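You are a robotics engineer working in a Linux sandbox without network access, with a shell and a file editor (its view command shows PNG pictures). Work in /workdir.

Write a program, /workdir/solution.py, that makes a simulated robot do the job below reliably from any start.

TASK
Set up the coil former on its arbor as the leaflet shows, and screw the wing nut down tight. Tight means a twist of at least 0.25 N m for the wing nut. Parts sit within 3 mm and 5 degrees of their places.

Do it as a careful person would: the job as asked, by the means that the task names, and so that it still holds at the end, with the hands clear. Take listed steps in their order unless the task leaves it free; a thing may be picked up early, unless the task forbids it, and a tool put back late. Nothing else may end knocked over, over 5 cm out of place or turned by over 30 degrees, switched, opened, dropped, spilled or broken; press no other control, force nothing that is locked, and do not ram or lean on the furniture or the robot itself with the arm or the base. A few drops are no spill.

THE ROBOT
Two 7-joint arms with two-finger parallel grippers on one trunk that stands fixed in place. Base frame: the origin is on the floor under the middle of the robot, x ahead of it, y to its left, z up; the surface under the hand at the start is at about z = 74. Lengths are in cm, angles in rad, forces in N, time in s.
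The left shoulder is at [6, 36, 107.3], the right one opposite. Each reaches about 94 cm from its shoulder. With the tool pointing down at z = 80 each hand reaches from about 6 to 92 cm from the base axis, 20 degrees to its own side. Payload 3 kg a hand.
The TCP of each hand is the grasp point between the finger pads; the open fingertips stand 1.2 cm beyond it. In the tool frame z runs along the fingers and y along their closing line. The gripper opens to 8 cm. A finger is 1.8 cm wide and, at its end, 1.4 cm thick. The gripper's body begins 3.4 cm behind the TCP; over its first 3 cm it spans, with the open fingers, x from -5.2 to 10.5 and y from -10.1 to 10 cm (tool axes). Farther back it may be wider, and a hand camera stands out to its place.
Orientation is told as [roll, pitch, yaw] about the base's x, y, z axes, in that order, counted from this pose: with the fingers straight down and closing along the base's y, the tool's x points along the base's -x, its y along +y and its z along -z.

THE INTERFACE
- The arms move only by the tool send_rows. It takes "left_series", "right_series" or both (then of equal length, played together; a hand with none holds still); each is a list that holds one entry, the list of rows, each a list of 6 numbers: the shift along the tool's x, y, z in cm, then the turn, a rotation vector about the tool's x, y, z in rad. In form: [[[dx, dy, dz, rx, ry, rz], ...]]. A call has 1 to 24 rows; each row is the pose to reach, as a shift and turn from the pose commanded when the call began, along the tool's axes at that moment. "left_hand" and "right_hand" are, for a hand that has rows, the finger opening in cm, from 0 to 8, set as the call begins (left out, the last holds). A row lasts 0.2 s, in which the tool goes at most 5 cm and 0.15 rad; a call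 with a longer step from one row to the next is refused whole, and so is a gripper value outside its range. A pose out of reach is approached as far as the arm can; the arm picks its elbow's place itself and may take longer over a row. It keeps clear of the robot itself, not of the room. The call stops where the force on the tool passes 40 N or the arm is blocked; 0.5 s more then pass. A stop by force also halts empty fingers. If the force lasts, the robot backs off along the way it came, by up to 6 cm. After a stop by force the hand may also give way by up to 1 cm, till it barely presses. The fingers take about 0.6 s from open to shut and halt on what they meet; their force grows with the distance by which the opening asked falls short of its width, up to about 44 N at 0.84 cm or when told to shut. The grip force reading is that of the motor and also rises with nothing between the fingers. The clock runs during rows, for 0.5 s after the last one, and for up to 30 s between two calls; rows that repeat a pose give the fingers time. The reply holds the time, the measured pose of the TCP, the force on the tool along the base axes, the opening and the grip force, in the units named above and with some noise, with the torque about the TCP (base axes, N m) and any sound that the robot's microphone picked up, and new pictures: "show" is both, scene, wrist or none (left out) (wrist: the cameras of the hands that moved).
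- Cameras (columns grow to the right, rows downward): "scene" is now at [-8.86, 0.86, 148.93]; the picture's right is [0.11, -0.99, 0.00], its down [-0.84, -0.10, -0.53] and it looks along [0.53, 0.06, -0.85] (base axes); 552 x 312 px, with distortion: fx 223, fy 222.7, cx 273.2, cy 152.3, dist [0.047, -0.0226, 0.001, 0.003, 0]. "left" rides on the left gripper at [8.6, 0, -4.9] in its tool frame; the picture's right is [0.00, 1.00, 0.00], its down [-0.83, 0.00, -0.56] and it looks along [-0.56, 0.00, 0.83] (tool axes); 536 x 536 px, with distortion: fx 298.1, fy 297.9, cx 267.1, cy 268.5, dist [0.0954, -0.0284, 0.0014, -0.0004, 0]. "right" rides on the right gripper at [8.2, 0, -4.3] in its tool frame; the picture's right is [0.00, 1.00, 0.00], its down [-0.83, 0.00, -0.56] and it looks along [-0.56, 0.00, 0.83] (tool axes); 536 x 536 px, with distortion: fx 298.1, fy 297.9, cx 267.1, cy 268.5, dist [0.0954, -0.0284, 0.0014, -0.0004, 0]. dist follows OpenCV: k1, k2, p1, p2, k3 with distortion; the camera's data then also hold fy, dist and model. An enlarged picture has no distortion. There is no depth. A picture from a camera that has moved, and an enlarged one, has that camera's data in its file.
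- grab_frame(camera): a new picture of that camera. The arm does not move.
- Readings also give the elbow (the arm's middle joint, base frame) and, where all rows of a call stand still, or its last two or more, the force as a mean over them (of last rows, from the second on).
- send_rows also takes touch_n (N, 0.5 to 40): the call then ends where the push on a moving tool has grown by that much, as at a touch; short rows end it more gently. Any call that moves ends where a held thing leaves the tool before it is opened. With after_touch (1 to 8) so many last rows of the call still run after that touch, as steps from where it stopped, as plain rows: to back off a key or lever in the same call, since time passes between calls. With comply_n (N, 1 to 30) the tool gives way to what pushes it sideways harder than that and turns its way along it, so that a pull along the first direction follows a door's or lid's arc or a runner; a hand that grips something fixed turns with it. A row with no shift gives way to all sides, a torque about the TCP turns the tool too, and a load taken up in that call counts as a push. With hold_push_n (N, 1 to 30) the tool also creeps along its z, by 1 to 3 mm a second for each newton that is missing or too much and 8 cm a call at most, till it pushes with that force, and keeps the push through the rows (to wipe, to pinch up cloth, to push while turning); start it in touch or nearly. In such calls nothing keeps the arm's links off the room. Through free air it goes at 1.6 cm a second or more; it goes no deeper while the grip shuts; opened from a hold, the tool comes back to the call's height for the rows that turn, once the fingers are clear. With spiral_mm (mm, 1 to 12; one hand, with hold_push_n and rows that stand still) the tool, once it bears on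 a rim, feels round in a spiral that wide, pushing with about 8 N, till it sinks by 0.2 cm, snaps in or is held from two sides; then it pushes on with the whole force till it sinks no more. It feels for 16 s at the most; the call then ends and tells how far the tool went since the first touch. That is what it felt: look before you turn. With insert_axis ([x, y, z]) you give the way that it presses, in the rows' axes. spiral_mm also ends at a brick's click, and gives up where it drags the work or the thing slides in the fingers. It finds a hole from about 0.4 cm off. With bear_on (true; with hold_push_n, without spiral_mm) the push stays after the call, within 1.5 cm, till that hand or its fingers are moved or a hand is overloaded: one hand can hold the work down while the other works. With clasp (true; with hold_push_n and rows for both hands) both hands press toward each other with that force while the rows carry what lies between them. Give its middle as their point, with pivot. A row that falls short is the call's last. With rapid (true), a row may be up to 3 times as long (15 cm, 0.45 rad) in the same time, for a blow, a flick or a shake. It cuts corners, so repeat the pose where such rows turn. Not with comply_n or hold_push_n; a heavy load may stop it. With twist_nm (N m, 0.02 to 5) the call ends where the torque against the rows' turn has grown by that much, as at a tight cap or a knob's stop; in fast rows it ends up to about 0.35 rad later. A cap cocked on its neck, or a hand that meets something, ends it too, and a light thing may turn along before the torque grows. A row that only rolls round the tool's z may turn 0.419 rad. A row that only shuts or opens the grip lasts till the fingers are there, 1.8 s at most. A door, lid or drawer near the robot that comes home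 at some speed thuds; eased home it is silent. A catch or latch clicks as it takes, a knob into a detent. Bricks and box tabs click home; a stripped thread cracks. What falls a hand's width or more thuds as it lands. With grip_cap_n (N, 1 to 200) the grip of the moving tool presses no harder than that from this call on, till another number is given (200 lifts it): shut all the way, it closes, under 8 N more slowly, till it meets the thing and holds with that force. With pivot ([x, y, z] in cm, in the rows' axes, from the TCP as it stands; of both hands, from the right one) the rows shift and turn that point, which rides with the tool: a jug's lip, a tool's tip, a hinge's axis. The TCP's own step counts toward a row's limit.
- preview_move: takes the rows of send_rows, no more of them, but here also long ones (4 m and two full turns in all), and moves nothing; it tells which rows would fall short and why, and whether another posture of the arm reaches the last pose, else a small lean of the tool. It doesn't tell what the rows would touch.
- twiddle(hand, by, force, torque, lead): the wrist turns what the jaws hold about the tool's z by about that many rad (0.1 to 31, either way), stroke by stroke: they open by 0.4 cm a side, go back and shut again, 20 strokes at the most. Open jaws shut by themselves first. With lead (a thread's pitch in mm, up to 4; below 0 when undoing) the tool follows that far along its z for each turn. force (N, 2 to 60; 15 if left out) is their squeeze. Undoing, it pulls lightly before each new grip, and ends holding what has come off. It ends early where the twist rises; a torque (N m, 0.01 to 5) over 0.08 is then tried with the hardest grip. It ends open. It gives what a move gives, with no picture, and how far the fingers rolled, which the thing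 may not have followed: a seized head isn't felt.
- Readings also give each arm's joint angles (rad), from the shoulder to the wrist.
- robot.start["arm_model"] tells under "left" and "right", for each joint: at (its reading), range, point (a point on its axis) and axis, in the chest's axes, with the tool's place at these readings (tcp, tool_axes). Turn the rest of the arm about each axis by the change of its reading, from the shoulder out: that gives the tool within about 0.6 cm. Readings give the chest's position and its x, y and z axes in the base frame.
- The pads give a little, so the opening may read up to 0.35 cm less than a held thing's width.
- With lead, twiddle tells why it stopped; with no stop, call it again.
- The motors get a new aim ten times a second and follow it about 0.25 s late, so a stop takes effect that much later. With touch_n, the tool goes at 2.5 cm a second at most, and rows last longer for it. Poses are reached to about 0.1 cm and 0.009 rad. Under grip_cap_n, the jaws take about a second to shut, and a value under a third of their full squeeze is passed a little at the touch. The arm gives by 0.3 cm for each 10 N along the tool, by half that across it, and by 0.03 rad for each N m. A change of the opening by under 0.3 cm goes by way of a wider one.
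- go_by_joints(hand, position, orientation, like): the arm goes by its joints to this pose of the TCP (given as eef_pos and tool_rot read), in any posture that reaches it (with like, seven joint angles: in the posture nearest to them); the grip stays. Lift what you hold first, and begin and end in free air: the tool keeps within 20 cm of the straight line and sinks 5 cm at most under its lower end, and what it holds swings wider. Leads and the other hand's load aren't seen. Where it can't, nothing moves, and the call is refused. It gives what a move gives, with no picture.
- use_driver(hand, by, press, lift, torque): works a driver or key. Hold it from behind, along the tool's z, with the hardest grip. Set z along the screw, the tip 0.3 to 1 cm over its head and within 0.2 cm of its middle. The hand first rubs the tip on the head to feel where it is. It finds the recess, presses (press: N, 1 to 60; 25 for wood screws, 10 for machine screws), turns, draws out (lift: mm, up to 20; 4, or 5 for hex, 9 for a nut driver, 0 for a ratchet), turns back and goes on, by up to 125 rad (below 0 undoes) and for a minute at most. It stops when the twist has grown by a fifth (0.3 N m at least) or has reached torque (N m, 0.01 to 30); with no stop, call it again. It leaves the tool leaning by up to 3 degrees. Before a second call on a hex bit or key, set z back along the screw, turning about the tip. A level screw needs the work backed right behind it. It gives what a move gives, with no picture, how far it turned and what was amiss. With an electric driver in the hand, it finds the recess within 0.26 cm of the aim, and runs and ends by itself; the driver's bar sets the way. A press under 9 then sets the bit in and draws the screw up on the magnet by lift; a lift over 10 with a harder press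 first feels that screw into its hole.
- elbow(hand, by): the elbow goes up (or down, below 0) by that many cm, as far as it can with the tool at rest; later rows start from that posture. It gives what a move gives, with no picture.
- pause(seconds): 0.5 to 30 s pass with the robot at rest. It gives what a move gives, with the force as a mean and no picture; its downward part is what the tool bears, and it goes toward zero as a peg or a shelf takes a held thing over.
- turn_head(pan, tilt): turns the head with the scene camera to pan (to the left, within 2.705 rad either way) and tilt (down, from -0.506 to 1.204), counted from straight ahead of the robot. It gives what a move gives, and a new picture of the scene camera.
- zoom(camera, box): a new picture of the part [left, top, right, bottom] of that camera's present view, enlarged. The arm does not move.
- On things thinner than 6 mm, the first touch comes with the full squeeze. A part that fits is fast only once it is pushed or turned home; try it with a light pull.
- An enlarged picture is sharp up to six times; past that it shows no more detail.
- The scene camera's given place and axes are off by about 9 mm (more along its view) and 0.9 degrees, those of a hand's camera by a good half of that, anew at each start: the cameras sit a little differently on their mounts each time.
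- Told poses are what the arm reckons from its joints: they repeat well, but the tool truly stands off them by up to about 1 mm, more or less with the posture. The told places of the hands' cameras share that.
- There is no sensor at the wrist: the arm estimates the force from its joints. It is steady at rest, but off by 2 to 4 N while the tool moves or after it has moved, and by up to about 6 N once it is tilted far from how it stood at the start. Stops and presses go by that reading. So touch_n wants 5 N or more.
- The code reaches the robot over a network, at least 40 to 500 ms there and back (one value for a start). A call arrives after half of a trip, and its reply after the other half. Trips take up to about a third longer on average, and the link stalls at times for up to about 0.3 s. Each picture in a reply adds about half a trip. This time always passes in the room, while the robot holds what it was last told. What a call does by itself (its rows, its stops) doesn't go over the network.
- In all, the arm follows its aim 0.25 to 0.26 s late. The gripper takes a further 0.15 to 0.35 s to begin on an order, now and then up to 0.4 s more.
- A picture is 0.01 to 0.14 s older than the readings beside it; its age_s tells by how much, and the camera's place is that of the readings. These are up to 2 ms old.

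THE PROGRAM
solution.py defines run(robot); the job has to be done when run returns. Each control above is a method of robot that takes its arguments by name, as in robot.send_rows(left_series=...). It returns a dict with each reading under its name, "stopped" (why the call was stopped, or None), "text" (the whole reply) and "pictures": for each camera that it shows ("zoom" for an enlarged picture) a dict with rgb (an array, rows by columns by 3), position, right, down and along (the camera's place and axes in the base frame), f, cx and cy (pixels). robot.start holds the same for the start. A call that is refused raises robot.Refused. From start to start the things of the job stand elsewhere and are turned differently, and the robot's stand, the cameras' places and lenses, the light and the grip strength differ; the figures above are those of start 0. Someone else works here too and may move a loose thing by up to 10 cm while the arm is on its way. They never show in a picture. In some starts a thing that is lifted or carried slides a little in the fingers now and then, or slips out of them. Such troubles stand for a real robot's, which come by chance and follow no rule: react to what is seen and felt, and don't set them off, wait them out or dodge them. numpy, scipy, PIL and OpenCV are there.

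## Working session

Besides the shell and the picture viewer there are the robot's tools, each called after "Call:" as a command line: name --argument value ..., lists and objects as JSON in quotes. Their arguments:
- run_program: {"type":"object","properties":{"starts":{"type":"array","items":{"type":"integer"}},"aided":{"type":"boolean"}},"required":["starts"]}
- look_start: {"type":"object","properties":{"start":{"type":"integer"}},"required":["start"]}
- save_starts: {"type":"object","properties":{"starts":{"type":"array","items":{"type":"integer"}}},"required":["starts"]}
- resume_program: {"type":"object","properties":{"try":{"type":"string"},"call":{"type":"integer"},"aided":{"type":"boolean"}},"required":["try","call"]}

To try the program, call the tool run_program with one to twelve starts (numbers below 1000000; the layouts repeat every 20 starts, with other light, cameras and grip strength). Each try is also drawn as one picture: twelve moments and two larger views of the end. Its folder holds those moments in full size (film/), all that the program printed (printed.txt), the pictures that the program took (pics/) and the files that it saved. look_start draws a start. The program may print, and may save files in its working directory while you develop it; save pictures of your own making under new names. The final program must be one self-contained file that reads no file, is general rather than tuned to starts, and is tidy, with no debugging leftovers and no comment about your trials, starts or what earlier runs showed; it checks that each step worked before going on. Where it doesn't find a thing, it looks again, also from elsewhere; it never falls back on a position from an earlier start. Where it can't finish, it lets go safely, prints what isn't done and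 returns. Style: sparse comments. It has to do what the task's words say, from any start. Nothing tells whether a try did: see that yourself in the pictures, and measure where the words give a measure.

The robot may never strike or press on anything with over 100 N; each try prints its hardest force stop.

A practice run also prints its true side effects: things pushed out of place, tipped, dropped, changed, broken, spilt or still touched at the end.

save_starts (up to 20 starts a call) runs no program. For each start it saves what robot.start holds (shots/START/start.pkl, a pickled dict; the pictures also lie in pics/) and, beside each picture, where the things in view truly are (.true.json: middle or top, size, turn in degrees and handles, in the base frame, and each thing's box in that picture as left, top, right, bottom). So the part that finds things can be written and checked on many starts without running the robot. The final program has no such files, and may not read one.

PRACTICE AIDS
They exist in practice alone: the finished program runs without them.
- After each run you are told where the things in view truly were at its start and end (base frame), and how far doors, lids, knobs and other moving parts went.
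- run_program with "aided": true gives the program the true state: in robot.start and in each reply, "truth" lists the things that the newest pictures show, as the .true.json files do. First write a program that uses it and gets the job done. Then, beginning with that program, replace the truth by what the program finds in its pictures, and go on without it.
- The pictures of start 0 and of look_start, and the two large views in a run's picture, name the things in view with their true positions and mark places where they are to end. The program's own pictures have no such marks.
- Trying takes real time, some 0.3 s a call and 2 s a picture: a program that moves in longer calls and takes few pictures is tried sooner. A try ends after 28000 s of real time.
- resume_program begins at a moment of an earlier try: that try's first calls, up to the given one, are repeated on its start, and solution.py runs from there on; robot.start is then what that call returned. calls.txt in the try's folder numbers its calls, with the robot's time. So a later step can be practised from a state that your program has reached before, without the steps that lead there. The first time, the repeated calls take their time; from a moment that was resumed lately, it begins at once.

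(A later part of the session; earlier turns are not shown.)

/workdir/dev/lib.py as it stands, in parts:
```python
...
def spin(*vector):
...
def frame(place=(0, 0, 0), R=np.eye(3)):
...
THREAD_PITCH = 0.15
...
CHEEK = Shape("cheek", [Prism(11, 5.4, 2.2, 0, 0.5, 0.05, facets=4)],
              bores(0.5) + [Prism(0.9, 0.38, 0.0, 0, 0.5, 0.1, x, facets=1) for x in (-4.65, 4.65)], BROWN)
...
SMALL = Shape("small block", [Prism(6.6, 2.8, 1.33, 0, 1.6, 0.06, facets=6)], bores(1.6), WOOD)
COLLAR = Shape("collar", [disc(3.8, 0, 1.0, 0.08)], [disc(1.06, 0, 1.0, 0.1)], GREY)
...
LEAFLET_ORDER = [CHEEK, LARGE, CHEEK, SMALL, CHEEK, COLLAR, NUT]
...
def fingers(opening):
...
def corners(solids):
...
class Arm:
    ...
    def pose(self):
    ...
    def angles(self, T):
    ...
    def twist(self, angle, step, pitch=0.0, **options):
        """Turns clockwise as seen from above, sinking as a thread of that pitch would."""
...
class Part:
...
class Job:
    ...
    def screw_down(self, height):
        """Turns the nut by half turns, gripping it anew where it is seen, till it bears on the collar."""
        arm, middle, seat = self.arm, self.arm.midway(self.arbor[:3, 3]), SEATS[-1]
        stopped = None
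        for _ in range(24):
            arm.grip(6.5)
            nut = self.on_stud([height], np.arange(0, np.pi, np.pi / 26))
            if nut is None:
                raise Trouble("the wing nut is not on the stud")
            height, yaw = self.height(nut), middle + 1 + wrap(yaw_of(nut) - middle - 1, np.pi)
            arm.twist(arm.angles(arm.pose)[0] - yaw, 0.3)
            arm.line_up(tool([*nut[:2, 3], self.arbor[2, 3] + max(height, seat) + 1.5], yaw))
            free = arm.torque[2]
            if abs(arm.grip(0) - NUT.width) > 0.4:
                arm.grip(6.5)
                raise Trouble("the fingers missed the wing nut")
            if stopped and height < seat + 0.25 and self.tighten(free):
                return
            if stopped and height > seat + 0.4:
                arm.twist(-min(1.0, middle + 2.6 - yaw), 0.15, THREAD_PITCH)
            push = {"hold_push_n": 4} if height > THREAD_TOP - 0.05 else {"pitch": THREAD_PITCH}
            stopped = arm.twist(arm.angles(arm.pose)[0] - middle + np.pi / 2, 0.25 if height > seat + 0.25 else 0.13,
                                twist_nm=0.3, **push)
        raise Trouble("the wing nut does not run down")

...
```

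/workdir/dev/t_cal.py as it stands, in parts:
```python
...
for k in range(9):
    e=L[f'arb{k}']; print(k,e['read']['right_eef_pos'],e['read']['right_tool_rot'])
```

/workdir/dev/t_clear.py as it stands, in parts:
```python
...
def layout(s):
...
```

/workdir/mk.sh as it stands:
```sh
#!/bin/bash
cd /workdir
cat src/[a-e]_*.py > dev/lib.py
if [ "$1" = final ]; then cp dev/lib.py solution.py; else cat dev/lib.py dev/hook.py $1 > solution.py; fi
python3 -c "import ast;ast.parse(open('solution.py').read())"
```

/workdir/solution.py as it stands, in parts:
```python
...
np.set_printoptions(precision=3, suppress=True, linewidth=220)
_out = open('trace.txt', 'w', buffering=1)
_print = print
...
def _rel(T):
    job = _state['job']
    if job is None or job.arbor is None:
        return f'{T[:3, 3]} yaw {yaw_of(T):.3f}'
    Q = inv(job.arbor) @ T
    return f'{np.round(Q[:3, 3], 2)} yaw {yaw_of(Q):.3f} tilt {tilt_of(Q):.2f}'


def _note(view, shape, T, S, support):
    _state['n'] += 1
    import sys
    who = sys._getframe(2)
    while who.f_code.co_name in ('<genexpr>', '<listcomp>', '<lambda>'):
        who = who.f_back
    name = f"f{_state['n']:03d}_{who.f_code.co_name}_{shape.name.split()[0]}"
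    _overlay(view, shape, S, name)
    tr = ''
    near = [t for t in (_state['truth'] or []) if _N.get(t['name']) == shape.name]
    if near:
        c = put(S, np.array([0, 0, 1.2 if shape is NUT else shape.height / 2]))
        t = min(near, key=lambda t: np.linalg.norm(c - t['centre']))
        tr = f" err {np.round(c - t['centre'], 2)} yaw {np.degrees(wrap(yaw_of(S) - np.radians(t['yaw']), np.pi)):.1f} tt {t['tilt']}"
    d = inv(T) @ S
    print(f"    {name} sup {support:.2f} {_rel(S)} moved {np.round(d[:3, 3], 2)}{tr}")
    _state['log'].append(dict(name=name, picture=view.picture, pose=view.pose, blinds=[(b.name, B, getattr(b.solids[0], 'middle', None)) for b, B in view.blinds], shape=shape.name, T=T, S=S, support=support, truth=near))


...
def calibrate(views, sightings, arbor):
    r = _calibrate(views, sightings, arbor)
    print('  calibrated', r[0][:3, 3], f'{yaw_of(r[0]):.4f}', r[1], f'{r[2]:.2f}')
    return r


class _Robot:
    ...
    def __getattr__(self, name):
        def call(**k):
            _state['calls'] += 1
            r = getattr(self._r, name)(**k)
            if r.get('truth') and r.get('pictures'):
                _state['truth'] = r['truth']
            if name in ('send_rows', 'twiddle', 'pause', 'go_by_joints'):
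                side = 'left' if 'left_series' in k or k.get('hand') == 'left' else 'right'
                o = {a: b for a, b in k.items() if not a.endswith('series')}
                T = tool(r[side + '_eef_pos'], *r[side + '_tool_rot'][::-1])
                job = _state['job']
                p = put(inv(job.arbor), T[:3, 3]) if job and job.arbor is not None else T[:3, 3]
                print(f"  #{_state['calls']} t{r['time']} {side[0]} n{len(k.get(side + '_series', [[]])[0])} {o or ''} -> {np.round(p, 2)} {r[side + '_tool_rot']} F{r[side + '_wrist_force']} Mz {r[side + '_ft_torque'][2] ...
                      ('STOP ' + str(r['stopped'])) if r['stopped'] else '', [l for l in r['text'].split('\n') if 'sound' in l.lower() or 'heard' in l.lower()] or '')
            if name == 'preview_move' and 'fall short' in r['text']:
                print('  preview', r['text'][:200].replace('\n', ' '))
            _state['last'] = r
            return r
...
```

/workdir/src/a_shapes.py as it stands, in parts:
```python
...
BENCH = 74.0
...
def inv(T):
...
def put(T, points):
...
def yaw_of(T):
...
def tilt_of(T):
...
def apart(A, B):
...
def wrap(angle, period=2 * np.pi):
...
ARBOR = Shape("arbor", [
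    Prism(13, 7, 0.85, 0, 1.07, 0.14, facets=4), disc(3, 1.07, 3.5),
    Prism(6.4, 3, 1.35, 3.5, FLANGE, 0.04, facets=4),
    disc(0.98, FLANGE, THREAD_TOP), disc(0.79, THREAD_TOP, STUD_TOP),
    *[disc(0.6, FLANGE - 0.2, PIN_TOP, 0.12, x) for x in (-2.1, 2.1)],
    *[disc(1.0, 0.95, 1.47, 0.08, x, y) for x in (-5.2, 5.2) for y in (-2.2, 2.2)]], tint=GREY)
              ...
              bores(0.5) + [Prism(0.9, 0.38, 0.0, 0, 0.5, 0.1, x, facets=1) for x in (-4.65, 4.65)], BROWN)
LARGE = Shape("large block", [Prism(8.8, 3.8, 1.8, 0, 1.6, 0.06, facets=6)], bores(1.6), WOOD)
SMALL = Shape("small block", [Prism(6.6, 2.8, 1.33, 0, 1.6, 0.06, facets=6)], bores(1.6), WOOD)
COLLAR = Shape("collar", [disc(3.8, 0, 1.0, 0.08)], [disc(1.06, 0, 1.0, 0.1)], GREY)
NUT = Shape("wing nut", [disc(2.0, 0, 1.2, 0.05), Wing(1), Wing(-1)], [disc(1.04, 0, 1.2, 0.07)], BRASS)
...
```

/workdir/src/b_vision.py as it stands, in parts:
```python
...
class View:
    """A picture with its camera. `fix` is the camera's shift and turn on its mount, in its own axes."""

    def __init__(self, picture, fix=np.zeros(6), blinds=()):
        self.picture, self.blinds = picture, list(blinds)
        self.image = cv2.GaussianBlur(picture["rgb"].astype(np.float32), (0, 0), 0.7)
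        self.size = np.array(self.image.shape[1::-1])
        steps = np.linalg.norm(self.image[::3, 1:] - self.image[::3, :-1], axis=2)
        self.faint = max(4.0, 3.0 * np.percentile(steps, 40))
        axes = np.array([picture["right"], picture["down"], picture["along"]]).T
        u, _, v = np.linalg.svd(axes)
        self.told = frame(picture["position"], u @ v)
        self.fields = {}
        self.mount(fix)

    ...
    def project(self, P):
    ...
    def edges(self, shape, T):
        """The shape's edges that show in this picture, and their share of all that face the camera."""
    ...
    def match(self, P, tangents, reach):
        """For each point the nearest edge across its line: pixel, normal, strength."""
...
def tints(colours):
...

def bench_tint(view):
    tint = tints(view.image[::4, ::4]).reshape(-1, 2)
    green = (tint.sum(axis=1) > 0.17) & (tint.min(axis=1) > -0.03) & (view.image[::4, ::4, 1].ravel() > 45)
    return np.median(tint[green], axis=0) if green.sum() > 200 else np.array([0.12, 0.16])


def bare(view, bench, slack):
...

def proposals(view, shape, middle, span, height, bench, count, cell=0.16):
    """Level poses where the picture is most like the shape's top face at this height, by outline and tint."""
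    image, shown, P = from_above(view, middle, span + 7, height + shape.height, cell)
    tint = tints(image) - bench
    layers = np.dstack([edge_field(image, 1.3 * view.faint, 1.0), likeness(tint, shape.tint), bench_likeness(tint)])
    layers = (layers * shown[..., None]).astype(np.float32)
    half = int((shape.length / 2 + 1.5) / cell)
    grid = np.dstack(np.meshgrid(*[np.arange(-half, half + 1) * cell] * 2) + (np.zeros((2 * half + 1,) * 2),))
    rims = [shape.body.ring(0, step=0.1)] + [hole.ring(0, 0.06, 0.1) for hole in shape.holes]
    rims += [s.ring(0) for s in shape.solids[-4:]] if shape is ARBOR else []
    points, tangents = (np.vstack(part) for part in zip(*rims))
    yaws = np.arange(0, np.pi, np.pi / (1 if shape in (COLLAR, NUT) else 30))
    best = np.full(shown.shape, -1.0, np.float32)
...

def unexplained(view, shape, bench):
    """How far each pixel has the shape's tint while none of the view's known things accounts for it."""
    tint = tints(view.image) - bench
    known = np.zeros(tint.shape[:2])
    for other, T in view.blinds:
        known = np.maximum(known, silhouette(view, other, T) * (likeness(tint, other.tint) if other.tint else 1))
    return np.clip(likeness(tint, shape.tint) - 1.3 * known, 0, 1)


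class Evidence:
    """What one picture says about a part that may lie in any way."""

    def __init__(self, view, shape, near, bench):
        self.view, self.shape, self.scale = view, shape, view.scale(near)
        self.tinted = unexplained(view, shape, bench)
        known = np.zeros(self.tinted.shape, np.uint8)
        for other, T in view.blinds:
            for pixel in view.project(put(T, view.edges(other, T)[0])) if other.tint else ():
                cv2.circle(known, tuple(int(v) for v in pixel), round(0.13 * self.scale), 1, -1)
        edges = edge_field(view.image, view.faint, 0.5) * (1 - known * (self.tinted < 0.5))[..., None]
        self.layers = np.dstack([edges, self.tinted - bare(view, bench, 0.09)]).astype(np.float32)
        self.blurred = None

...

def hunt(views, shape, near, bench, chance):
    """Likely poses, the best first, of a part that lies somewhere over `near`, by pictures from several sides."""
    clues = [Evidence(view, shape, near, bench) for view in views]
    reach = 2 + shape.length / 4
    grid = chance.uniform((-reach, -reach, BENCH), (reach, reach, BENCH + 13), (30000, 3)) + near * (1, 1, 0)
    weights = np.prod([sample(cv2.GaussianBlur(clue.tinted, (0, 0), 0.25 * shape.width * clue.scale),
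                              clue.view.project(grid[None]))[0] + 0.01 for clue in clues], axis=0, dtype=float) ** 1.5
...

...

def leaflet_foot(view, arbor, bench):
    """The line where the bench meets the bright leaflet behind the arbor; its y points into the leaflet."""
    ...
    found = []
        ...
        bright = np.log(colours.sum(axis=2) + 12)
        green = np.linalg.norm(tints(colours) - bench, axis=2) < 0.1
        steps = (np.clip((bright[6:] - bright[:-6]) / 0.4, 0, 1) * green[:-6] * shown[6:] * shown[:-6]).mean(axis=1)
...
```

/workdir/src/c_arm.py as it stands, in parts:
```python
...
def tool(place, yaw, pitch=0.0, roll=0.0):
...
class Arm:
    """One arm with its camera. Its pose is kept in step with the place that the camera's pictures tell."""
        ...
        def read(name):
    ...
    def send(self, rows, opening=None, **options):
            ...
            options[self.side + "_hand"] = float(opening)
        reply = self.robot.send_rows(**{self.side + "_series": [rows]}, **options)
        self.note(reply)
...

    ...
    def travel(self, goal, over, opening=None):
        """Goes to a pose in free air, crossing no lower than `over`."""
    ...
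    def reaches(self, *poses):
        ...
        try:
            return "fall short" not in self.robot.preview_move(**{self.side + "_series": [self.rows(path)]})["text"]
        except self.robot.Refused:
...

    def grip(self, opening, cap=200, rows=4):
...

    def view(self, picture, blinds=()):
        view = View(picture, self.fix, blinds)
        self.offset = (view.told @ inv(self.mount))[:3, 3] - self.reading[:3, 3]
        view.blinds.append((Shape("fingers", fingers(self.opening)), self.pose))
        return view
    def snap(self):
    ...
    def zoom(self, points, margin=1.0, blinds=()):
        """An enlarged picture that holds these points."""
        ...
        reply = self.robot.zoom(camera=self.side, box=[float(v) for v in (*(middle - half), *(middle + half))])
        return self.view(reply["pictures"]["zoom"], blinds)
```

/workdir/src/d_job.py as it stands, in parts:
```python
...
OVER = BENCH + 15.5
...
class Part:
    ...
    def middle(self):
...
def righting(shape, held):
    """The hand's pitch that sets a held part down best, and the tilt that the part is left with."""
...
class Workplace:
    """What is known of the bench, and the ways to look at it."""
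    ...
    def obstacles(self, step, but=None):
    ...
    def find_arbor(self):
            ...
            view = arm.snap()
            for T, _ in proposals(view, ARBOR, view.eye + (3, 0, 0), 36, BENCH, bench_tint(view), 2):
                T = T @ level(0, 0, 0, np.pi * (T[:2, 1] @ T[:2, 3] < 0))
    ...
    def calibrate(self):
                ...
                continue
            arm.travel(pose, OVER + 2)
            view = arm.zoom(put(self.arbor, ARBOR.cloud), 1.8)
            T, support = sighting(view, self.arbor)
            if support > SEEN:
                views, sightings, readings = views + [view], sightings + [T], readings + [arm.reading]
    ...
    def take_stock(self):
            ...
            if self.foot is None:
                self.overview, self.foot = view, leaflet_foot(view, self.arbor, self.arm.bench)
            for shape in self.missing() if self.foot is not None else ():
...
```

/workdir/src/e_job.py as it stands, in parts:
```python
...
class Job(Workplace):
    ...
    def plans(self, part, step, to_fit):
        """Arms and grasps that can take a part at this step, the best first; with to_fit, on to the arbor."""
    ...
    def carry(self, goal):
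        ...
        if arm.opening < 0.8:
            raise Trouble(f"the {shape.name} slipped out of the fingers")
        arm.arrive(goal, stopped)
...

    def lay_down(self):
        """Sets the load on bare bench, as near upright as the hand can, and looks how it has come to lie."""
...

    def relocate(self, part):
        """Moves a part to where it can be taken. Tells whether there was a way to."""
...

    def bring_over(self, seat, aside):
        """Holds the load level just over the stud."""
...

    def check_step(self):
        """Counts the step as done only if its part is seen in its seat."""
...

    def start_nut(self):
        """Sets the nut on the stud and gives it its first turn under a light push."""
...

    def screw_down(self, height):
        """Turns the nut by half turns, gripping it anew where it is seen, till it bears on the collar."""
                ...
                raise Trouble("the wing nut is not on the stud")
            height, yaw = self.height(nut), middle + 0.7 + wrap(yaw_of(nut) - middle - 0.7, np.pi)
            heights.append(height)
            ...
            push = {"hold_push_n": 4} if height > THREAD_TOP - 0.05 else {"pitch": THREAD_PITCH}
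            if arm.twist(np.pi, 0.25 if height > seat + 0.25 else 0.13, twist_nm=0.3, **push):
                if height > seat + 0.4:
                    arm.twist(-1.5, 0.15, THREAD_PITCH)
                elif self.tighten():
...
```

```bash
        if self.stage is None:
            for arm in self.arms:
                self.use(arm)
            self.take_stock()
        self.search()

    def build(self):
        troubled = True
        for _ in range(45):
            step = self.built
            try:
                if troubled or self.missing():
                    self.get_bearings()
                    troubled = False
                self.advance()
            except (Trouble, self.robot.Refused) as trouble:
                print(f"Trouble: {trouble}.")
                troubled = True
            self.setbacks = 0 if self.built > step else self.setbacks + 1
            if self.built == len(LEAFLET_ORDER) or self.setbacks > 10:
                return

    def withdraw(self):
        """Leaves both hands empty and clear of the work."""
        try:
            self.free_hand()
        except (Trouble, self.robot.Refused):
            self.arm.lift(BENCH + 1.5 - self.arm.pose[2, 3], 0.5, touch_n=7)
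            self.release()
        for arm in self.arms:
            arm.park()


def run(robot):
    job = Job(robot)
    try:
        job.build()
    finally:
        job.withdraw()
    left = [shape.name for shape in LEAFLET_ORDER[job.built:]]
    print("Not done: " + ", ".join(left) + "." if left else "Done: the former is built and the wing nut is tight.")
EOF
python3 - <<'EOF'
p='/workdir/src/a_shapes.py'; s=open(p).read()
s=s.replace("    HALF = 0.18\n","    HALF, REACH, TIP = 0.18, 2.5, 1.64\n").replace("[2.0, 0.75], [2.5, 1.64], [2.34, 2.27], [1.84, 2.39], [0.9, 1.25]])","[2.0, 0.75], [self.REACH, self.TIP],\n                                 [2.34, 2.27], [1.84, 2.39], [0.9, 1.25]])")
s=s.replace("LEAFLET_LEAN, LEAFLET_TOP = 0.52, 26.5","LEAFLET_LEAN = 0.52")
open(p,'w').write(s)
p='/workdir/src/b_vision.py'; s=open(p).read()
s=s.replace('''def bench_likeness(tint):''','''def bare(view, bench, slack):
    return np.linalg.norm(tints(view.image) - bench, axis=2) < slack


def bench_likeness(tint):''')
s=s.replace('''        bare = np.exp(-0.5 * (np.linalg.norm(tints(view.image) - bench, axis=2) / 0.07) ** 2)
        self.layers = np.dstack([edges, self.tinted - bare]).astype(np.float32)''','''        self.layers = np.dstack([edges, self.tinted - bare(view, bench, 0.09)]).astype(np.float32)''')
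s=s.replace('''        self.arbor = None
        self.parked''','''        self.arbor = self.bench = None
        self.parked''')
open(p,'w').write(s)
p='/workdir/src/c_arm.py'; s=open(p).read()
s=s.replace('''        self.arbor = None
        self.parked''','''        self.arbor = self.bench = None
        self.parked''')
s=s.replace('''    def park(self):''','''    def mean_twist(self):
        twists = []
        for _ in range(3):
            self.note(self.robot.pause(seconds=0.5))
            twists.append(self.torque[2])
        return np.mean(twists)

    def park(self):''')
s=s.replace('''        self.force, self.torque = read("wrist_force"), read("ft_torque")
        self.opening = float(read("grip_width"))''','''        self.torque, self.opening = read("ft_torque"), float(read("grip_width"))''')
open(p,'w').write(s)
p='/workdir/src/d_job.py'; s=open(p).read()
s=s.replace('''                    arm.arbor, arm.fix = arbor, fix
''','''                    arm.arbor, arm.fix, arm.bench = arbor, fix, bench_tint(arm.snap())
''')
s=s.replace('''                view = self.arm.snap()
                self.arm.bench = bench_tint(view)
                yield view, middle''','''                yield self.arm.snap(), middle''')
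open(p,'w').write(s)
p='/workdir/src/c_arm.py'; s=open(p).read()
s=s.replace('''    def snap(self, blinds=()):
        return self.view(self.robot.grab_frame(camera=self.side)["pictures"][self.side], blinds)
''','''    def snap(self):
        return self.view(self.robot.grab_frame(camera=self.side)["pictures"][self.side])
''')
open(p,'w').write(s)
EOF
grep -n "def fit" -A4 src/b_vision.py; cat dev/t_plan.py; sed -n 1,57p dev/t_clear.py | head -40
```

```text
160:def fit(views, shape, T, leeway, start=None, reach=0.25):
161-    """Fits a pose near T (`leeway` along and about its own axes) to the edges; gives it and its support."""
162-    leeway = np.maximum(leeway, 1e-4)
163-    offset = np.eye(4) if start is None else inv(T) @ start
164-    x = np.r_[offset[:3, 3], spin_of(offset[:3, :3])]
import sys,time,pickle; sys.path.insert(0,'dev')
from t_clear import layout
from lib import *
np.set_printoptions(precision=2,suppress=True,linewidth=200)
class R: pass
for s in map(int,sys.argv[1:]) if sys.argv[1:] else range(20):
    r=R(); r.start=pickle.load(open(f'shots/{s}/start.pkl','rb'))
    job=Job(r); A,F,parts,rest=layout(s)
    job.arbor,job.foot=A,F
    job.loose=[Part(a,b) for a,b in parts]
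    job.rests=[Part(REST,shifted(p.pose,0,0,-1.7)) for p in job.loose if p.shape is CHEEK]
    t=time.time(); out=[]
    for p in job.loose:
        step=LEAFLET_ORDER.index(p.shape)
        pl=job.plans(p,step,True)
        tag=''
        if not pl: pl=job.plans(p,0,False); tag='MOVE '
        if not pl: out.append(p.shape.name+':NUDGE'); continue
        a,g=pl[0]
        if tag or a.side=='left' or g.cost>0: out.append(f"{p.shape.name}:{tag}{a.side[0]} c{g.cost:.1f} room{job.room(a,p.pose@g.approach,g.opening,job.obstacles(p,0 if tag else step)):.1f}")
    print(s,len(job.loose),f'{time.time()-t:.1f}s',out)
import sys,glob,pickle,time; sys.path.insert(0,'dev')
from lib import *
np.set_printoptions(precision=2,suppress=True,linewidth=200)
N={'former cheek':CHEEK,'large former block':LARGE,'small former block':SMALL,'clamp collar':COLLAR,'wing nut':NUT}
AR=pickle.load(open('dev/arbors.pkl','rb'))
class R: pass
def layout(s):
    e=pickle.load(open(glob.glob(f'runs/00[78]_start{s}/log.pkl')[0],'rb'))
    tr={}
    for x in e:
        for t in x['truth'] or []: tr[(t['name'],tuple(t['centre']))]=t
    T=AR[s][0][0]; p=(T[:3,3]+AR[s][1][0][:3,3])/2
    A=level(round((p[0]-1)/5)*5+1,round((p[1]+1)/5)*5-1,74,-np.pi/2) if s!=18 else level(63.1,-2,74,np.radians(-135))
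    lf=[t for t in tr.values() if t['name']=='coil former leaflet'][0]
    F=level(*lf['centre'][:2],74,np.radians(lf['yaw']))@level(0,-9.65,0,0)
    parts=[(N[t['name']],level(*t['centre'][:2],t['foot_top_z'][0],np.radians(t['yaw']))) for t in tr.values() if t['name'] in N]
    rest=[level(*t['centre'][:2],74,np.radians(t['yaw'])) for t in tr.values() if t['name']=='cheek rest'][0]
    return A,F,parts,rest
def corners(solids):
    return np.vstack([s.ring(z,step=30 if s.radius==0 else 2)[0] if s.radius else np.array([[s.middle[0]+a*s.core[0],s.middle[1]+b*s.core[1],z] for a in(-1,1) for b in(-1,1)]) for s in solids for z in(s.bottom,s.top)])
def clear(arm,T,opening,pts,F):
    P=put(inv(T),pts)
    body=arm.body(); fing=fingers(opening)
    a=min(s.distance(P).min() for s in body); b=min(s.distance(P).min() for s in fing)
    C=put(inv(F)@T,corners(body+fing))
    c=((-C[:,1])*np.cos(LEAFLET_LEAN)+C[:,2]*np.sin(LEAFLET_LEAN)).min()
    d=put(T,corners(body))[:,2].min()-74
    return min(a,b,c,d),np.array([a,b,c,d])
if __name__=='__main__':
  for s in range(20):
    r=R(); r.start=pickle.load(open(f'shots/{s}/start.pkl','rb')); arms=[Arm(r,'left'),Arm(r,'right')]
    A,F,parts,rest=layout(s)
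    for sh,P in parts:
        if sh is CHEEK: continue
        k=LEAFLET_ORDER.index(sh); line=''
        for stack in (0,k):
            pts=np.vstack([put(A,ARBOR.cloud),put(rest,REST.cloud)]+[put(Q,o.cloud) for o,Q in parts if Q is not P and (stack==0 or o is CHEEK or LEAFLET_ORDER.index(o)>k)]+[put(shifted(A,0,0,SEATS[j]),LEAFLET_ORDER[j].cloud) for j in range(stack)])
            pts=pts[np.linalg.norm(pts[:,:2]-P[:2,3],axis=1)<20]
            if len(pts)==0: pts=np.zeros((1,3))
            res={}
```

```bash
cd /workdir && python3 - <<'EOF'
import re
p='src/b_vision.py'; s=open(p).read()
s=s.replace("def __init__(self, picture, fix=np.zeros(6), blinds=()):\n        self.picture, self.blinds = picture, list(blinds)","def __init__(self, picture, fix=np.zeros(6), blinds=(), bench=None):\n        self.picture, self.blinds = picture, list(blinds)")
s=s.replace("        self.fields = {}\n","        self.bench = bench_tint(self.image) if bench is None else bench\n        self.fields = {}\n")
s=s.replace('''`fix` is the camera's shift and turn on its mount, in its own axes."""''','''`fix` is the camera's shift and turn on its mount, in its own axes;
    `blinds` are the known things, which hide others; `bench` is the bench's tint."""''')
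s=s.replace('''def bench_tint(view):
    tint = tints(view.image[::4, ::4]).reshape(-1, 2)
    green = (tint.sum(axis=1) > 0.17) & (tint.min(axis=1) > -0.03) & (view.image[::4, ::4, 1].ravel() > 45)''','''def bench_tint(image):
    tint = tints(image[::4, ::4]).reshape(-1, 2)
    green = (tint.sum(axis=1) > 0.17) & (tint.min(axis=1) > -0.03) & (image[::4, ::4, 1].ravel() > 45)''')
s=s.replace("def bare(view, bench, slack):\n    return np.linalg.norm(tints(view.image) - bench,","def bare(view, slack):\n    return np.linalg.norm(tints(view.image) - view.bench,")
s=s.replace("def proposals(view, shape, middle, span, height, bench, count, cell=0.16):","def proposals(view, shape, middle, span, height, count, cell=0.16):").replace("    tint = tints(image) - bench\n","    tint = tints(image) - view.bench\n")
s=s.replace("def unexplained(view, shape, bench):","def unexplained(view, shape):").replace("    tint = tints(view.image) - bench\n","    tint = tints(view.image) - view.bench\n")
s=s.replace("def __init__(self, view, shape, near, bench):","def __init__(self, view, shape, near):").replace("unexplained(view, shape, bench)","unexplained(view, shape)").replace("bare(view, bench, 0.09)","bare(view, 0.09)")
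s=s.replace("def hunt(views, shape, near, bench, chance):","def hunt(views, shape, near, chance):").replace("Evidence(view, shape, near, bench)","Evidence(view, shape, near)")
s=s.replace("def leaflet_foot(view, arbor, bench):","def leaflet_foot(view, arbor):").replace("tints(colours) - bench, axis=2) < 0.1","tints(colours) - view.bench, axis=2) < 0.1")
open(p,'w').write(s)
p='src/c_arm.py'; s=open(p).read()
s=s.replace('''    def view(self, picture, blinds=()):
        view = View(picture, self.fix, blinds)
''','''    def view(self, picture, blinds=(), bench=None):
        view = View(picture, self.fix, blinds, bench)
        self.bench = view.bench
''').replace('''self.view(reply["pictures"]["zoom"], blinds)''','''self.view(reply["pictures"]["zoom"], blinds, self.bench)''')
open(p,'w').write(s)
p='src/d_job.py'; s=open(p).read()
s=s.replace("36, BENCH, bench_tint(view), 2)","36, BENCH, 2)").replace("arm.arbor, arm.fix, arm.bench = arbor, fix, bench_tint(arm.snap())\n","arm.arbor, arm.fix = arbor, fix\n")
s=s.replace("            arm.travel(pose, OVER + 2)\n            view = arm.zoom(put(self.arbor, ARBOR.cloud), 1.8)","            arm.travel(pose, OVER + 2)\n            if arm.bench is None:\n                arm.snap()\n            view = arm.zoom(put(self.arbor, ARBOR.cloud), 1.8)")
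s=s.replace(", self.arm.bench","")
open(p,'w').write(s)
EOF
grep -n "bench" src/d_job.py src/e_job.py | grep -v '"""' | head; cat > dev/hook.py <<'EOF'


# ---- dev hooks
import pickle as _pk, time as _tm, traceback as _tb, sys as _sys
np.set_printoptions(precision=3, suppress=True, linewidth=220)
cv2.setNumThreads(1)
_out = open('trace.txt', 'w', buffering=1)
_print = print
_DROP, _SALT, _MAXCALLS, _MAXWALL = 0.0, 0, 1100, 3000
_t0 = _tm.time()


def print(*a, **k):
    _print(*a, file=_out, **k)
    if _sys._getframe(1).f_code.co_name in ('run', 'build', 'tighten'):
        _print(*a, **k)


_N = {'former cheek': 'cheek', 'large former block': 'large block', 'small former block': 'small block', 'clamp collar': 'collar', 'wing nut': 'wing nut'}
_state = {'n': 0, 'calls': 0, 'truth': None, 'job': None, 'dropped': set(), 'rng': None}


def _overlay(view, shape, T):
    im = view.picture['rgb'][..., ::-1].copy()
    P, _, _ = view.edges(shape, T)
    if len(P):
        for u in view.project(put(T, P)):
            cv2.circle(im, (int(round(u[0] * 16)), int(round(u[1] * 16))), 10, (255, 255, 0), -1, cv2.LINE_AA, 4)
    return im


def _rel(T):
    job = _state['job']
    if job is None or job.arbor is None:
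        return f'{T[:3, 3]} yaw {yaw_of(T):.3f}'
    Q = inv(job.arbor) @ T
    return f'{np.round(Q[:3, 3], 2)} yaw {yaw_of(Q):.2f} tilt {tilt_of(Q):.2f}'


def _err(shape, S):
    near = [t for t in (_state['truth'] or []) if _N.get(t['name']) == shape.name]
    if not near:
        return ''
    c = put(S, np.array([0, 0, 1.2 if shape is NUT else shape.height / 2]))
    t = min(near, key=lambda t: np.linalg.norm(c - t['centre']))
    return f" err {np.round(c - t['centre'], 2)} yaw {np.degrees(wrap(yaw_of(S) - np.radians(t['yaw']), np.pi)):.1f} tt {t['tilt']}"


def _note(view, shape, T, S, support):
    _state['n'] += 1
    who = _sys._getframe(2)
    while who.f_code.co_name in ('<genexpr>', '<listcomp>', '<lambda>'):
        who = who.f_back
    name = f"f{_state['n']:03d}_{who.f_code.co_name}_{shape.name.split()[0]}"
    cv2.imwrite(name + '.jpg', _overlay(view, shape, S))
    print(f"    {name} sup {support:.2f} {_rel(S)} moved {np.round((inv(T) @ S)[:3, 3], 2)}{_err(shape, S)}")


_best_fit, _sighting, _hunt, _fit = best_fit, sighting, hunt, fit


def best_fit(view, shape, guesses, *a):
    S, support = _best_fit(view, shape, guesses, *a)
    _note(view, shape, guesses[len(guesses) // 2], S, support)
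    return S, support


def sighting(view, T):
    S, support = _sighting(view, T)
    _note(view, ARBOR, T, S, support)
    return S, support


def hunt(views, shape, near, chance):
    _state['views'], _state['fits'], _state['near'] = views, [], near
    return _hunt(views, shape, near, chance)


def fit(views, shape, T, *a):
    r = _fit(views, shape, T, *a)
    if len(views) > 1:
        _state['fits'].append(r)
    return r


def _dump(v):
    return dict(picture=v.picture, pose=v.pose, bench=v.bench, blinds=[(b.name, B, None if b.tint else float(b.solids[0].middle[1] - 0.7) * 2) for b, B in v.blinds])


_examine = Workplace.examine


def _examine2(self, shape, point, guesses=()):
    _state['views'], _state['fits'] = None, []
    built = self.built
    ok = _examine(self, shape, point, guesses)
    if _state['views']:
        _state['n'] += 1
        name = f"f{_state['n']:03d}_examine_{shape.name.split()[0]}"
        S, support = max(_state['fits'], key=lambda e: e[1], default=(np.eye(4), 0))
        cv2.imwrite(name + '.jpg', np.hstack([_overlay(v, shape, S) for v in _state['views']]))
        print(f"EXAMINE {name} {ok} sup {[round(f[1], 2) for f in _state['fits']]} {_rel(S)}{_err(shape, S)}")
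        _pk.dump(dict(views=[_dump(v) for v in _state['views']], shape=shape.name, near=_state['near'], S=S, ok=ok, built=built, arbor=self.arbor, foot=self.foot,
                      truth=_state['truth'], loose=[(p.shape.name, p.pose, p.askew) for p in self.loose], rests=[p.pose for p in self.rests]), open(name + '.pkl', 'wb'))
    return ok


Workplace.examine = _examine2
_strays = Workplace.strays


def _strays2(self, view, middle, shape):
    _state['n'] += 1
    name = f"f{_state['n']:03d}_strays_{shape.name.split()[0]}"
    u = unexplained(view, shape)
    cv2.imwrite(name + '.jpg', np.hstack([view.picture['rgb'][..., ::-1], np.uint8(255 * np.dstack([u, u, np.maximum(u, 0.3 * (1 - self.stage))]))]))
    r = list(_strays(self, view, middle, shape))
    print('  ', name, [np.round(put(inv(self.arbor), p)[:2], 1) for p in r])
    return r


Workplace.strays = _strays2
_calibrate = calibrate


def calibrate(views, sightings, arbor):
    r = _calibrate(views, sightings, arbor)
    print('  calibrated', r[0][:3, 3], f'{yaw_of(r[0]):.4f}', r[1], f'{r[2]:.2f}')
    return r


_follow = Arm.follow


def _follow2(self, poses, opening=None, **options):
    job = _state['job']
    if _DROP and _sys._getframe(1).f_code.co_name == 'carry' and _sys._getframe(2).f_code.co_name == 'bring_over' and job.built not in _state['dropped']:
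        _state['dropped'].add(job.built)
        if _state['rng'].random() < _DROP:
            far = np.array([apart(T, poses[-1]) for T in poses])
            ks = np.flatnonzero((far < 13) & (far > 0.5))
            k = max(1, int(_state['rng'].choice(ks)) - 2)
            if _follow(self, poses[:k]) is None:
                _follow(self, poses[k:k + 3], min(8, self.opening + 1.5))
                print('TESTDROP', job.load.shape.name, _rel(self.pose))
                self.grip(0)
            return 'dropped'
    return _follow(self, poses, opening, **options)


Arm.follow = _follow2


class _Robot:
    def __init__(self, robot):
        self._r = robot
        self.start, self.Refused = robot.start, robot.Refused

    def __getattr__(self, name):
        def call(**k):
            _state['calls'] += 1
            if _state['calls'] > _MAXCALLS or _tm.time() - _t0 > _MAXWALL:
                print('Not finished: dev guard')
                raise SystemExit
            r = getattr(self._r, name)(**k)
            if r.get('truth') and r.get('pictures'):
                _state['truth'] = r['truth']
            if name in ('send_rows', 'twiddle', 'pause', 'go_by_joints'):
                job = _state['job']
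                side = 'left' if 'left_series' in k or k.get('hand') == 'left' else job.arm.side if name == 'pause' else 'right'
                o = {a: b for a, b in k.items() if not a.endswith('series')}
                T = tool(r[side + '_eef_pos'], *r[side + '_tool_rot'][::-1])
                p = put(inv(job.arbor), T[:3, 3]) if job and job.arbor is not None else T[:3, 3]
                print(f"  #{_state['calls']} t{r['time']} {side[0]} n{len(k.get(side + '_series', [[]])[0])} {o or ''} -> {np.round(p, 2)} {r[side + '_tool_rot']} F{r[side + '_wrist_force']} Mz {r[side + '_ft_torque'][2]} w{r[side + '_grip_width']} g{r[side + '_gripper_force']}",
                      ('STOP ' + str(r['stopped'])) if r['stopped'] else '', [l for l in r['text'].split('\n') if 'sound' in l.lower() or 'heard' in l.lower()] or '')
            if name == 'preview_move' and 'fall short' in r['text']:
                print('  preview', r['text'][:200].replace('\n', ' '))
            return r
        return call


def _trace(cls, name):
    f = getattr(cls, name)

    def g(self, *a, **k):
        _state['job'] = self
        print(name, *[getattr(x, 'side', None) or getattr(x, 'name', None) or getattr(getattr(x, 'shape', None), 'name', '') for x in a], f'(built {self.built} wall {_tm.time() - _t0:.0f})')
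        return f(self, *a, **k)
    setattr(cls, name, g)


for _n in ('get_bearings', 'take_stock', 'search', 'pick', 'lay_down', 'nudge', 'relocate', 'slip_on', 'check_step', 'start_nut', 'screw_down', 'tighten', 'withdraw'):
    _trace(Job, _n)

_run = run


def run(robot):
    _state['rng'] = np.random.default_rng([_SALT, int(abs(robot.start['pictures']['scene']['rgb'][::7, ::7].astype(int).sum()))])
    try:
        _run(_Robot(robot))
    except SystemExit:
        pass
    finally:
        _print('cpu', _tm.process_time(), 'wall', _tm.time() - _t0, file=_out)
EOF
cat > dev/tr.py <<'EOF'
#!/usr/bin/env python3
"""tr.py RUNDIR [from_call to_call] : compact trace"""
import sys,re
L=open(sys.argv[1]+'/trace.txt').read().split('\n')
if len(sys.argv)>2:
    a,b=int(sys.argv[2]),int(sys.argv[3]); n=0; out=[]
    for l in L:
        m=re.match(r'  #(\d+)',l)
        if m: n=int(m.group(1))
        if a<=n<=b:
            l=l.replace('the commanded pose','').replace("'",'').replace('right_hand','h').replace('left_hand','h').replace('grip_cap_n: 200, ','').replace('stopped in ','').replace('; is now the measured one','').replace('the force on the tool changed by as much as was asked','touch')
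            out.append(re.sub(r'  +',' ',l)[:190])
    print('\n'.join(out[:int(sys.argv[4]) if len(sys.argv)>4 else 60]))
else:
    n=0; print('==',sys.argv[1])
    for l in L:
        m=re.match(r'  #(\d+)',l)
        if m: n=int(m.group(1))
        if 'STOP' in l and 'twist' not in l and 'as much as' not in l or 'heard' in l:
            print(re.sub(r'\{.*\}|t[\d.]+ |\[[^\]]*\] F.*STOP stopped in|; the commanded.*|\(\w+ hand\)','',l)[:130])
        elif re.match(r'Trouble|nudge|lay_down|Not|Done|cpu|Traceback|  preview|EXAMINE|TESTDROP|The wing',l) and 'slipped out' not in l: print(f'#{n}',re.sub(r'  +',' ',l).replace('EXAMINE ','').replace('_examine','')[:170])
EOF
python3 - <<'EOF'
p='/workdir/dev/t_plan.py'; s=open(p).read()
s=s.replace("pl=job.plans(p,step,True)","pl=list(itertools.islice(job.plans(p,step,True),1))").replace("pl=job.plans(p,0,False)","pl=list(itertools.islice(job.plans(p,0,False),1))").replace("job.obstacles(p,0 if tag else step)","job.obstacles(0 if tag else step,p)").replace("g.cost>0","g.cost>-0.1")
open(p,'w').write(s)
EOF
echo "_DROP = 0.8" > dev/drop.py; ./mk.sh dev/drop.py && python3 dev/t_plan.py
```

```text
src/d_job.py:12:# The hand's pitch over the bench is bounded by its camera one way and by its wrist the other.
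src/d_job.py:180:            if arm.bench is None:
0 7 2.9s ['large block:l c-0.2 room4.0', 'collar:MOVE r c0.6 room0.8']
1 7 0.3s ['cheek:l c-0.7 room1.2', 'cheek:l c-0.1 room0.5']
2 7 0.2s ['wing nut:MOVE r c-0.3 room1.6']
3 7 0.1s ['cheek:l c-0.7 room0.8']
4 7 0.1s ['wing nut:l c-0.4 room1.7']
5 7 0.2s ['small block:r c0.7 room0.6', 'wing nut:r c0.4 room0.9']
6 7 0.4s ['large block:r c0.4 room0.6', 'small block:r c0.7 room0.8', 'cheek:l c-0.1 room0.5']
7 7 0.2s ['small block:r c0.4 room1.1']
8 7 0.7s ['cheek:l c-0.7 room1.2', 'collar:MOVE r c-0.2 room1.3']
9 7 1.4s ['large block:r c0.7 room0.5', 'collar:l c-0.3 room1.7', 'wing nut:NUDGE']
10 7 0.1s ['cheek:l c-0.7 room1.2', 'cheek:l c-0.7 room1.2']
11 7 0.1s []
12 7 0.1s ['cheek:l c-0.7 room1.3']
13 7 0.1s ['large block:r c0.1 room1.0', 'cheek:l c-0.7 room1.2', 'cheek:l c-0.7 room1.2']
14 7 2.0s ['collar:MOVE r c-0.2 room0.5', 'wing nut:r c0.1 room0.6']
15 7 0.1s ['cheek:l c-0.7 room1.2', 'cheek:l c-0.7 room1.2']
16 7 0.5s ['small block:NUDGE']
17 7 0.1s ['cheek:l c-0.7 room1.3', 'wing nut:l c-0.4 room0.8']
18 7 0.2s ['cheek:l c-0.7 room1.3', 'cheek:l c-0.7 room1.3', 'cheek:l c-0.7 room0.9']
19 7 0.4s ['collar:r c0.5 room1.4', 'wing nut:MOVE r c-0.3 room1.8']
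```

```bash
cd /workdir && python3 - <<'EOF'
p='src/e_job.py'; s=open(p).read()
s=s.replace("middle + 0.7 + wrap(yaw_of(nut) - middle - 0.7, np.pi)","middle + 1 + wrap(yaw_of(nut) - middle - 1, np.pi)")
s=s.replace("            if arm.twist(np.pi, 0.25 if","            if arm.twist(yaw - middle + np.pi / 2, 0.25 if")
s=s.replace("arm.twist(-1.5, 0.15, THREAD_PITCH)","arm.twist(-min(1.5, middle + 2.6 - arm.angles(arm.pose)[0]), 0.15, THREAD_PITCH)")
open(p,'w').write(s)
EOF
./mk.sh dev/drop.py && cat > dev/t_askew.py <<'EOF'
import sys,time,pickle; sys.path.insert(0,'dev')
from t_clear import layout
from lib import *
np.set_printoptions(precision=2,suppress=True,linewidth=200)
class R: pass
r=R(); r.start=pickle.load(open(f'shots/7/start.pkl','rb'))
job=Job(r); A,F,parts,rest=layout(7); job.arbor,job.foot=A,F; job.built=6
def rest_on(shape,R,x,y):
    T=A@frame((x,y,0),R); T[2,3]-=put(T,shape.cloud)[:,2].min()-74; return T
for name,shape,R in [('nut124',NUT,spin(2.175,0,0)),('nut90',NUT,spin(np.pi/2,0,0)),('nut90r',NUT,spin(np.pi/2,0,0)@spin(0,0,.33)),('collar edge',COLLAR,spin(np.pi/2,0,0)),('small side',SMALL,spin(np.pi/2,0,0)),('cheek13',CHEEK,spin(0,.23,0)),('cheek45',CHEEK,spin(0,.8,0))]:
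  job.built=LEAFLET_ORDER.index(shape)
  for yaw in (0,1.5,3,4.5):
    p=Part(shape,rest_on(shape,spin(0,0,yaw)@R,14,-10),True); job.loose=[p]; t=time.time()
    out=[]
    for fit_ in (True,False):
        pl=next(job.plans(p,job.built,fit_),None)
        if pl:
            a,g=pl; T=p.pose@g.approach
            out.append(f"{a.side[0]} ang{a.angles(T)} z{T[2,3]-74:.2f} tip{put(T,corners(fingers(g.opening)))[:,2].min()-74:.2f} right{np.array(righting(shape,g.held))} c{g.cost:.1f}")
        else: out.append(None)
    print(name,yaw,out,f'{time.time()-t:.1f}s')
EOF
python3 dev/t_askew.py
```

```text
nut124 0 [None, 'l ang[-0.   -0.42  0.  ] z1.50 tip0.03 right[0.9  0.85] c6.1'] 0.0s
nut124 1.5 [None, 'r ang[ 1.5  -0.42  0.  ] z1.50 tip0.03 right[0.9  0.85] c6.1'] 0.0s
nut124 3 [None, 'r ang[3. 0. 0.] z1.29 tip0.09 right[0.9  1.27] c7.8'] 0.1s
nut124 4.5 [None, 'l ang[-1.78 -0.42  0.  ] z1.50 tip0.03 right[0.9  0.85] c6.1'] 0.0s
nut90 0 [None, 'l ang[-0.   -0.42  0.  ] z1.50 tip0.04 right[0.9  0.25] c2.0'] 0.0s
nut90 1.5 [None, 'r ang[ 1.5  -0.42  0.  ] z1.50 tip0.04 right[0.9  0.25] c2.0'] 0.0s
nut90 3 [None, 'r ang[ 3. -0.  0.] z1.29 tip0.09 right[0.9  0.67] c3.7'] 0.1s
nut90 4.5 [None, 'l ang[-1.78 -0.42  0.  ] z1.50 tip0.04 right[0.9  0.25] c2.0'] 0.0s
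nut90r 0 [None, 'l ang[-0.   -0.42 -0.  ] z1.50 tip0.04 right[0.9  0.25] c3.0'] 0.0s
nut90r 1.5 [None, 'r ang[ 1.5  -0.42 -0.  ] z1.50 tip0.04 right[0.9  0.25] c3.0'] 0.0s
nut90r 3 [None, 'r ang[ 3.  0. -0.] z1.29 tip0.09 right[0.9  0.67] c4.7'] 0.1s
nut90r 4.5 [None, 'l ang[-1.78 -0.42 -0.  ] z1.50 tip0.04 right[0.9  0.25] c3.0'] 0.0s
collar edge 0 [None, 'r ang[ 3.14 -0.42 -0.  ] z2.94 tip1.48 right[0.9  0.25] c2.0'] 0.1s
collar edge 1.5 [None, 'r ang[ 1.5  -0.42  0.  ] z2.94 tip1.48 right[0.9  0.25] c2.0'] 0.1s
collar edge 3 [None, 'r ang[-0.14 -0.42 -0.  ] z2.94 tip1.48 right[0.9  0.25] c2.0'] 0.1s
collar edge 4.5 [None, 'r ang[ 1.36 -0.42 -0.  ] z2.94 tip1.48 right[0.9  0.25] c2.0'] 0.1s
small side 0 [None, 'r ang[ 3.14 -0.42 -0.  ] z2.41 tip0.95 right[0.9  0.25] c2.5'] 0.0s
small side 1.5 [None, 'r ang[ 1.5  -0.42  0.  ] z2.41 tip0.95 right[0.9  0.25] c2.5'] 0.0s
small side 3 [None, 'r ang[-0.14 -0.42 -0.  ] z2.41 tip0.95 right[0.9  0.25] c2.5'] 0.0s
small side 4.5 [None, 'r ang[ 1.36 -0.42 -0.  ] z2.41 tip0.95 right[0.9  0.25] c2.5'] 0.0s
cheek13 0 ['r ang[ 1.57 -0.23  0.  ] z2.03 tip0.66 right[0. 0.] c-0.7', 'r ang[ 1.57 -0.    0.  ] z2.05 tip0.85 right[0.23 0.  ] c-0.6'] 0.1s
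cheek13 1.5 ['r ang[-0.07  0.23  0.  ] z2.03 tip0.66 right[0. 0.] c-0.7', 'r ang[-0.07  0.23  0.  ] z2.03 tip0.66 right[0. 0.] c-0.7'] 0.1s
cheek13 3 ['r ang[1.43 0.23 0.  ] z2.03 tip0.66 right[0. 0.] c-0.7', 'r ang[1.43 0.23 0.  ] z2.03 tip0.66 right[0. 0.] c-0.7'] 0.1s
cheek13 4.5 ['r ang[2.93 0.23 0.  ] z2.03 tip0.66 right[0. 0.] c-0.7', 'r ang[2.93 0.   0.  ] z2.05 tip0.85 right[-0.23  0.  ] c-0.7'] 0.1s
cheek45 0 [None, 'r ang[1.57 0.   0.  ] z4.67 tip3.47 right[0.8 0. ] c-0.6'] 0.1s
cheek45 1.5 [None, 'r ang[3.07 0.   0.  ] z4.67 tip3.47 right[0.8 0. ] c-0.6'] 0.1s
cheek45 3 [None, 'l ang[-1.71  0.    0.  ] z4.67 tip3.47 right[0.8 0. ] c-0.6'] 0.1s
cheek45 4.5 [None, 'r ang[-0.21  0.    0.  ] z4.67 tip3.47 right[0.8 0. ] c-0.6'] 0.1s
```

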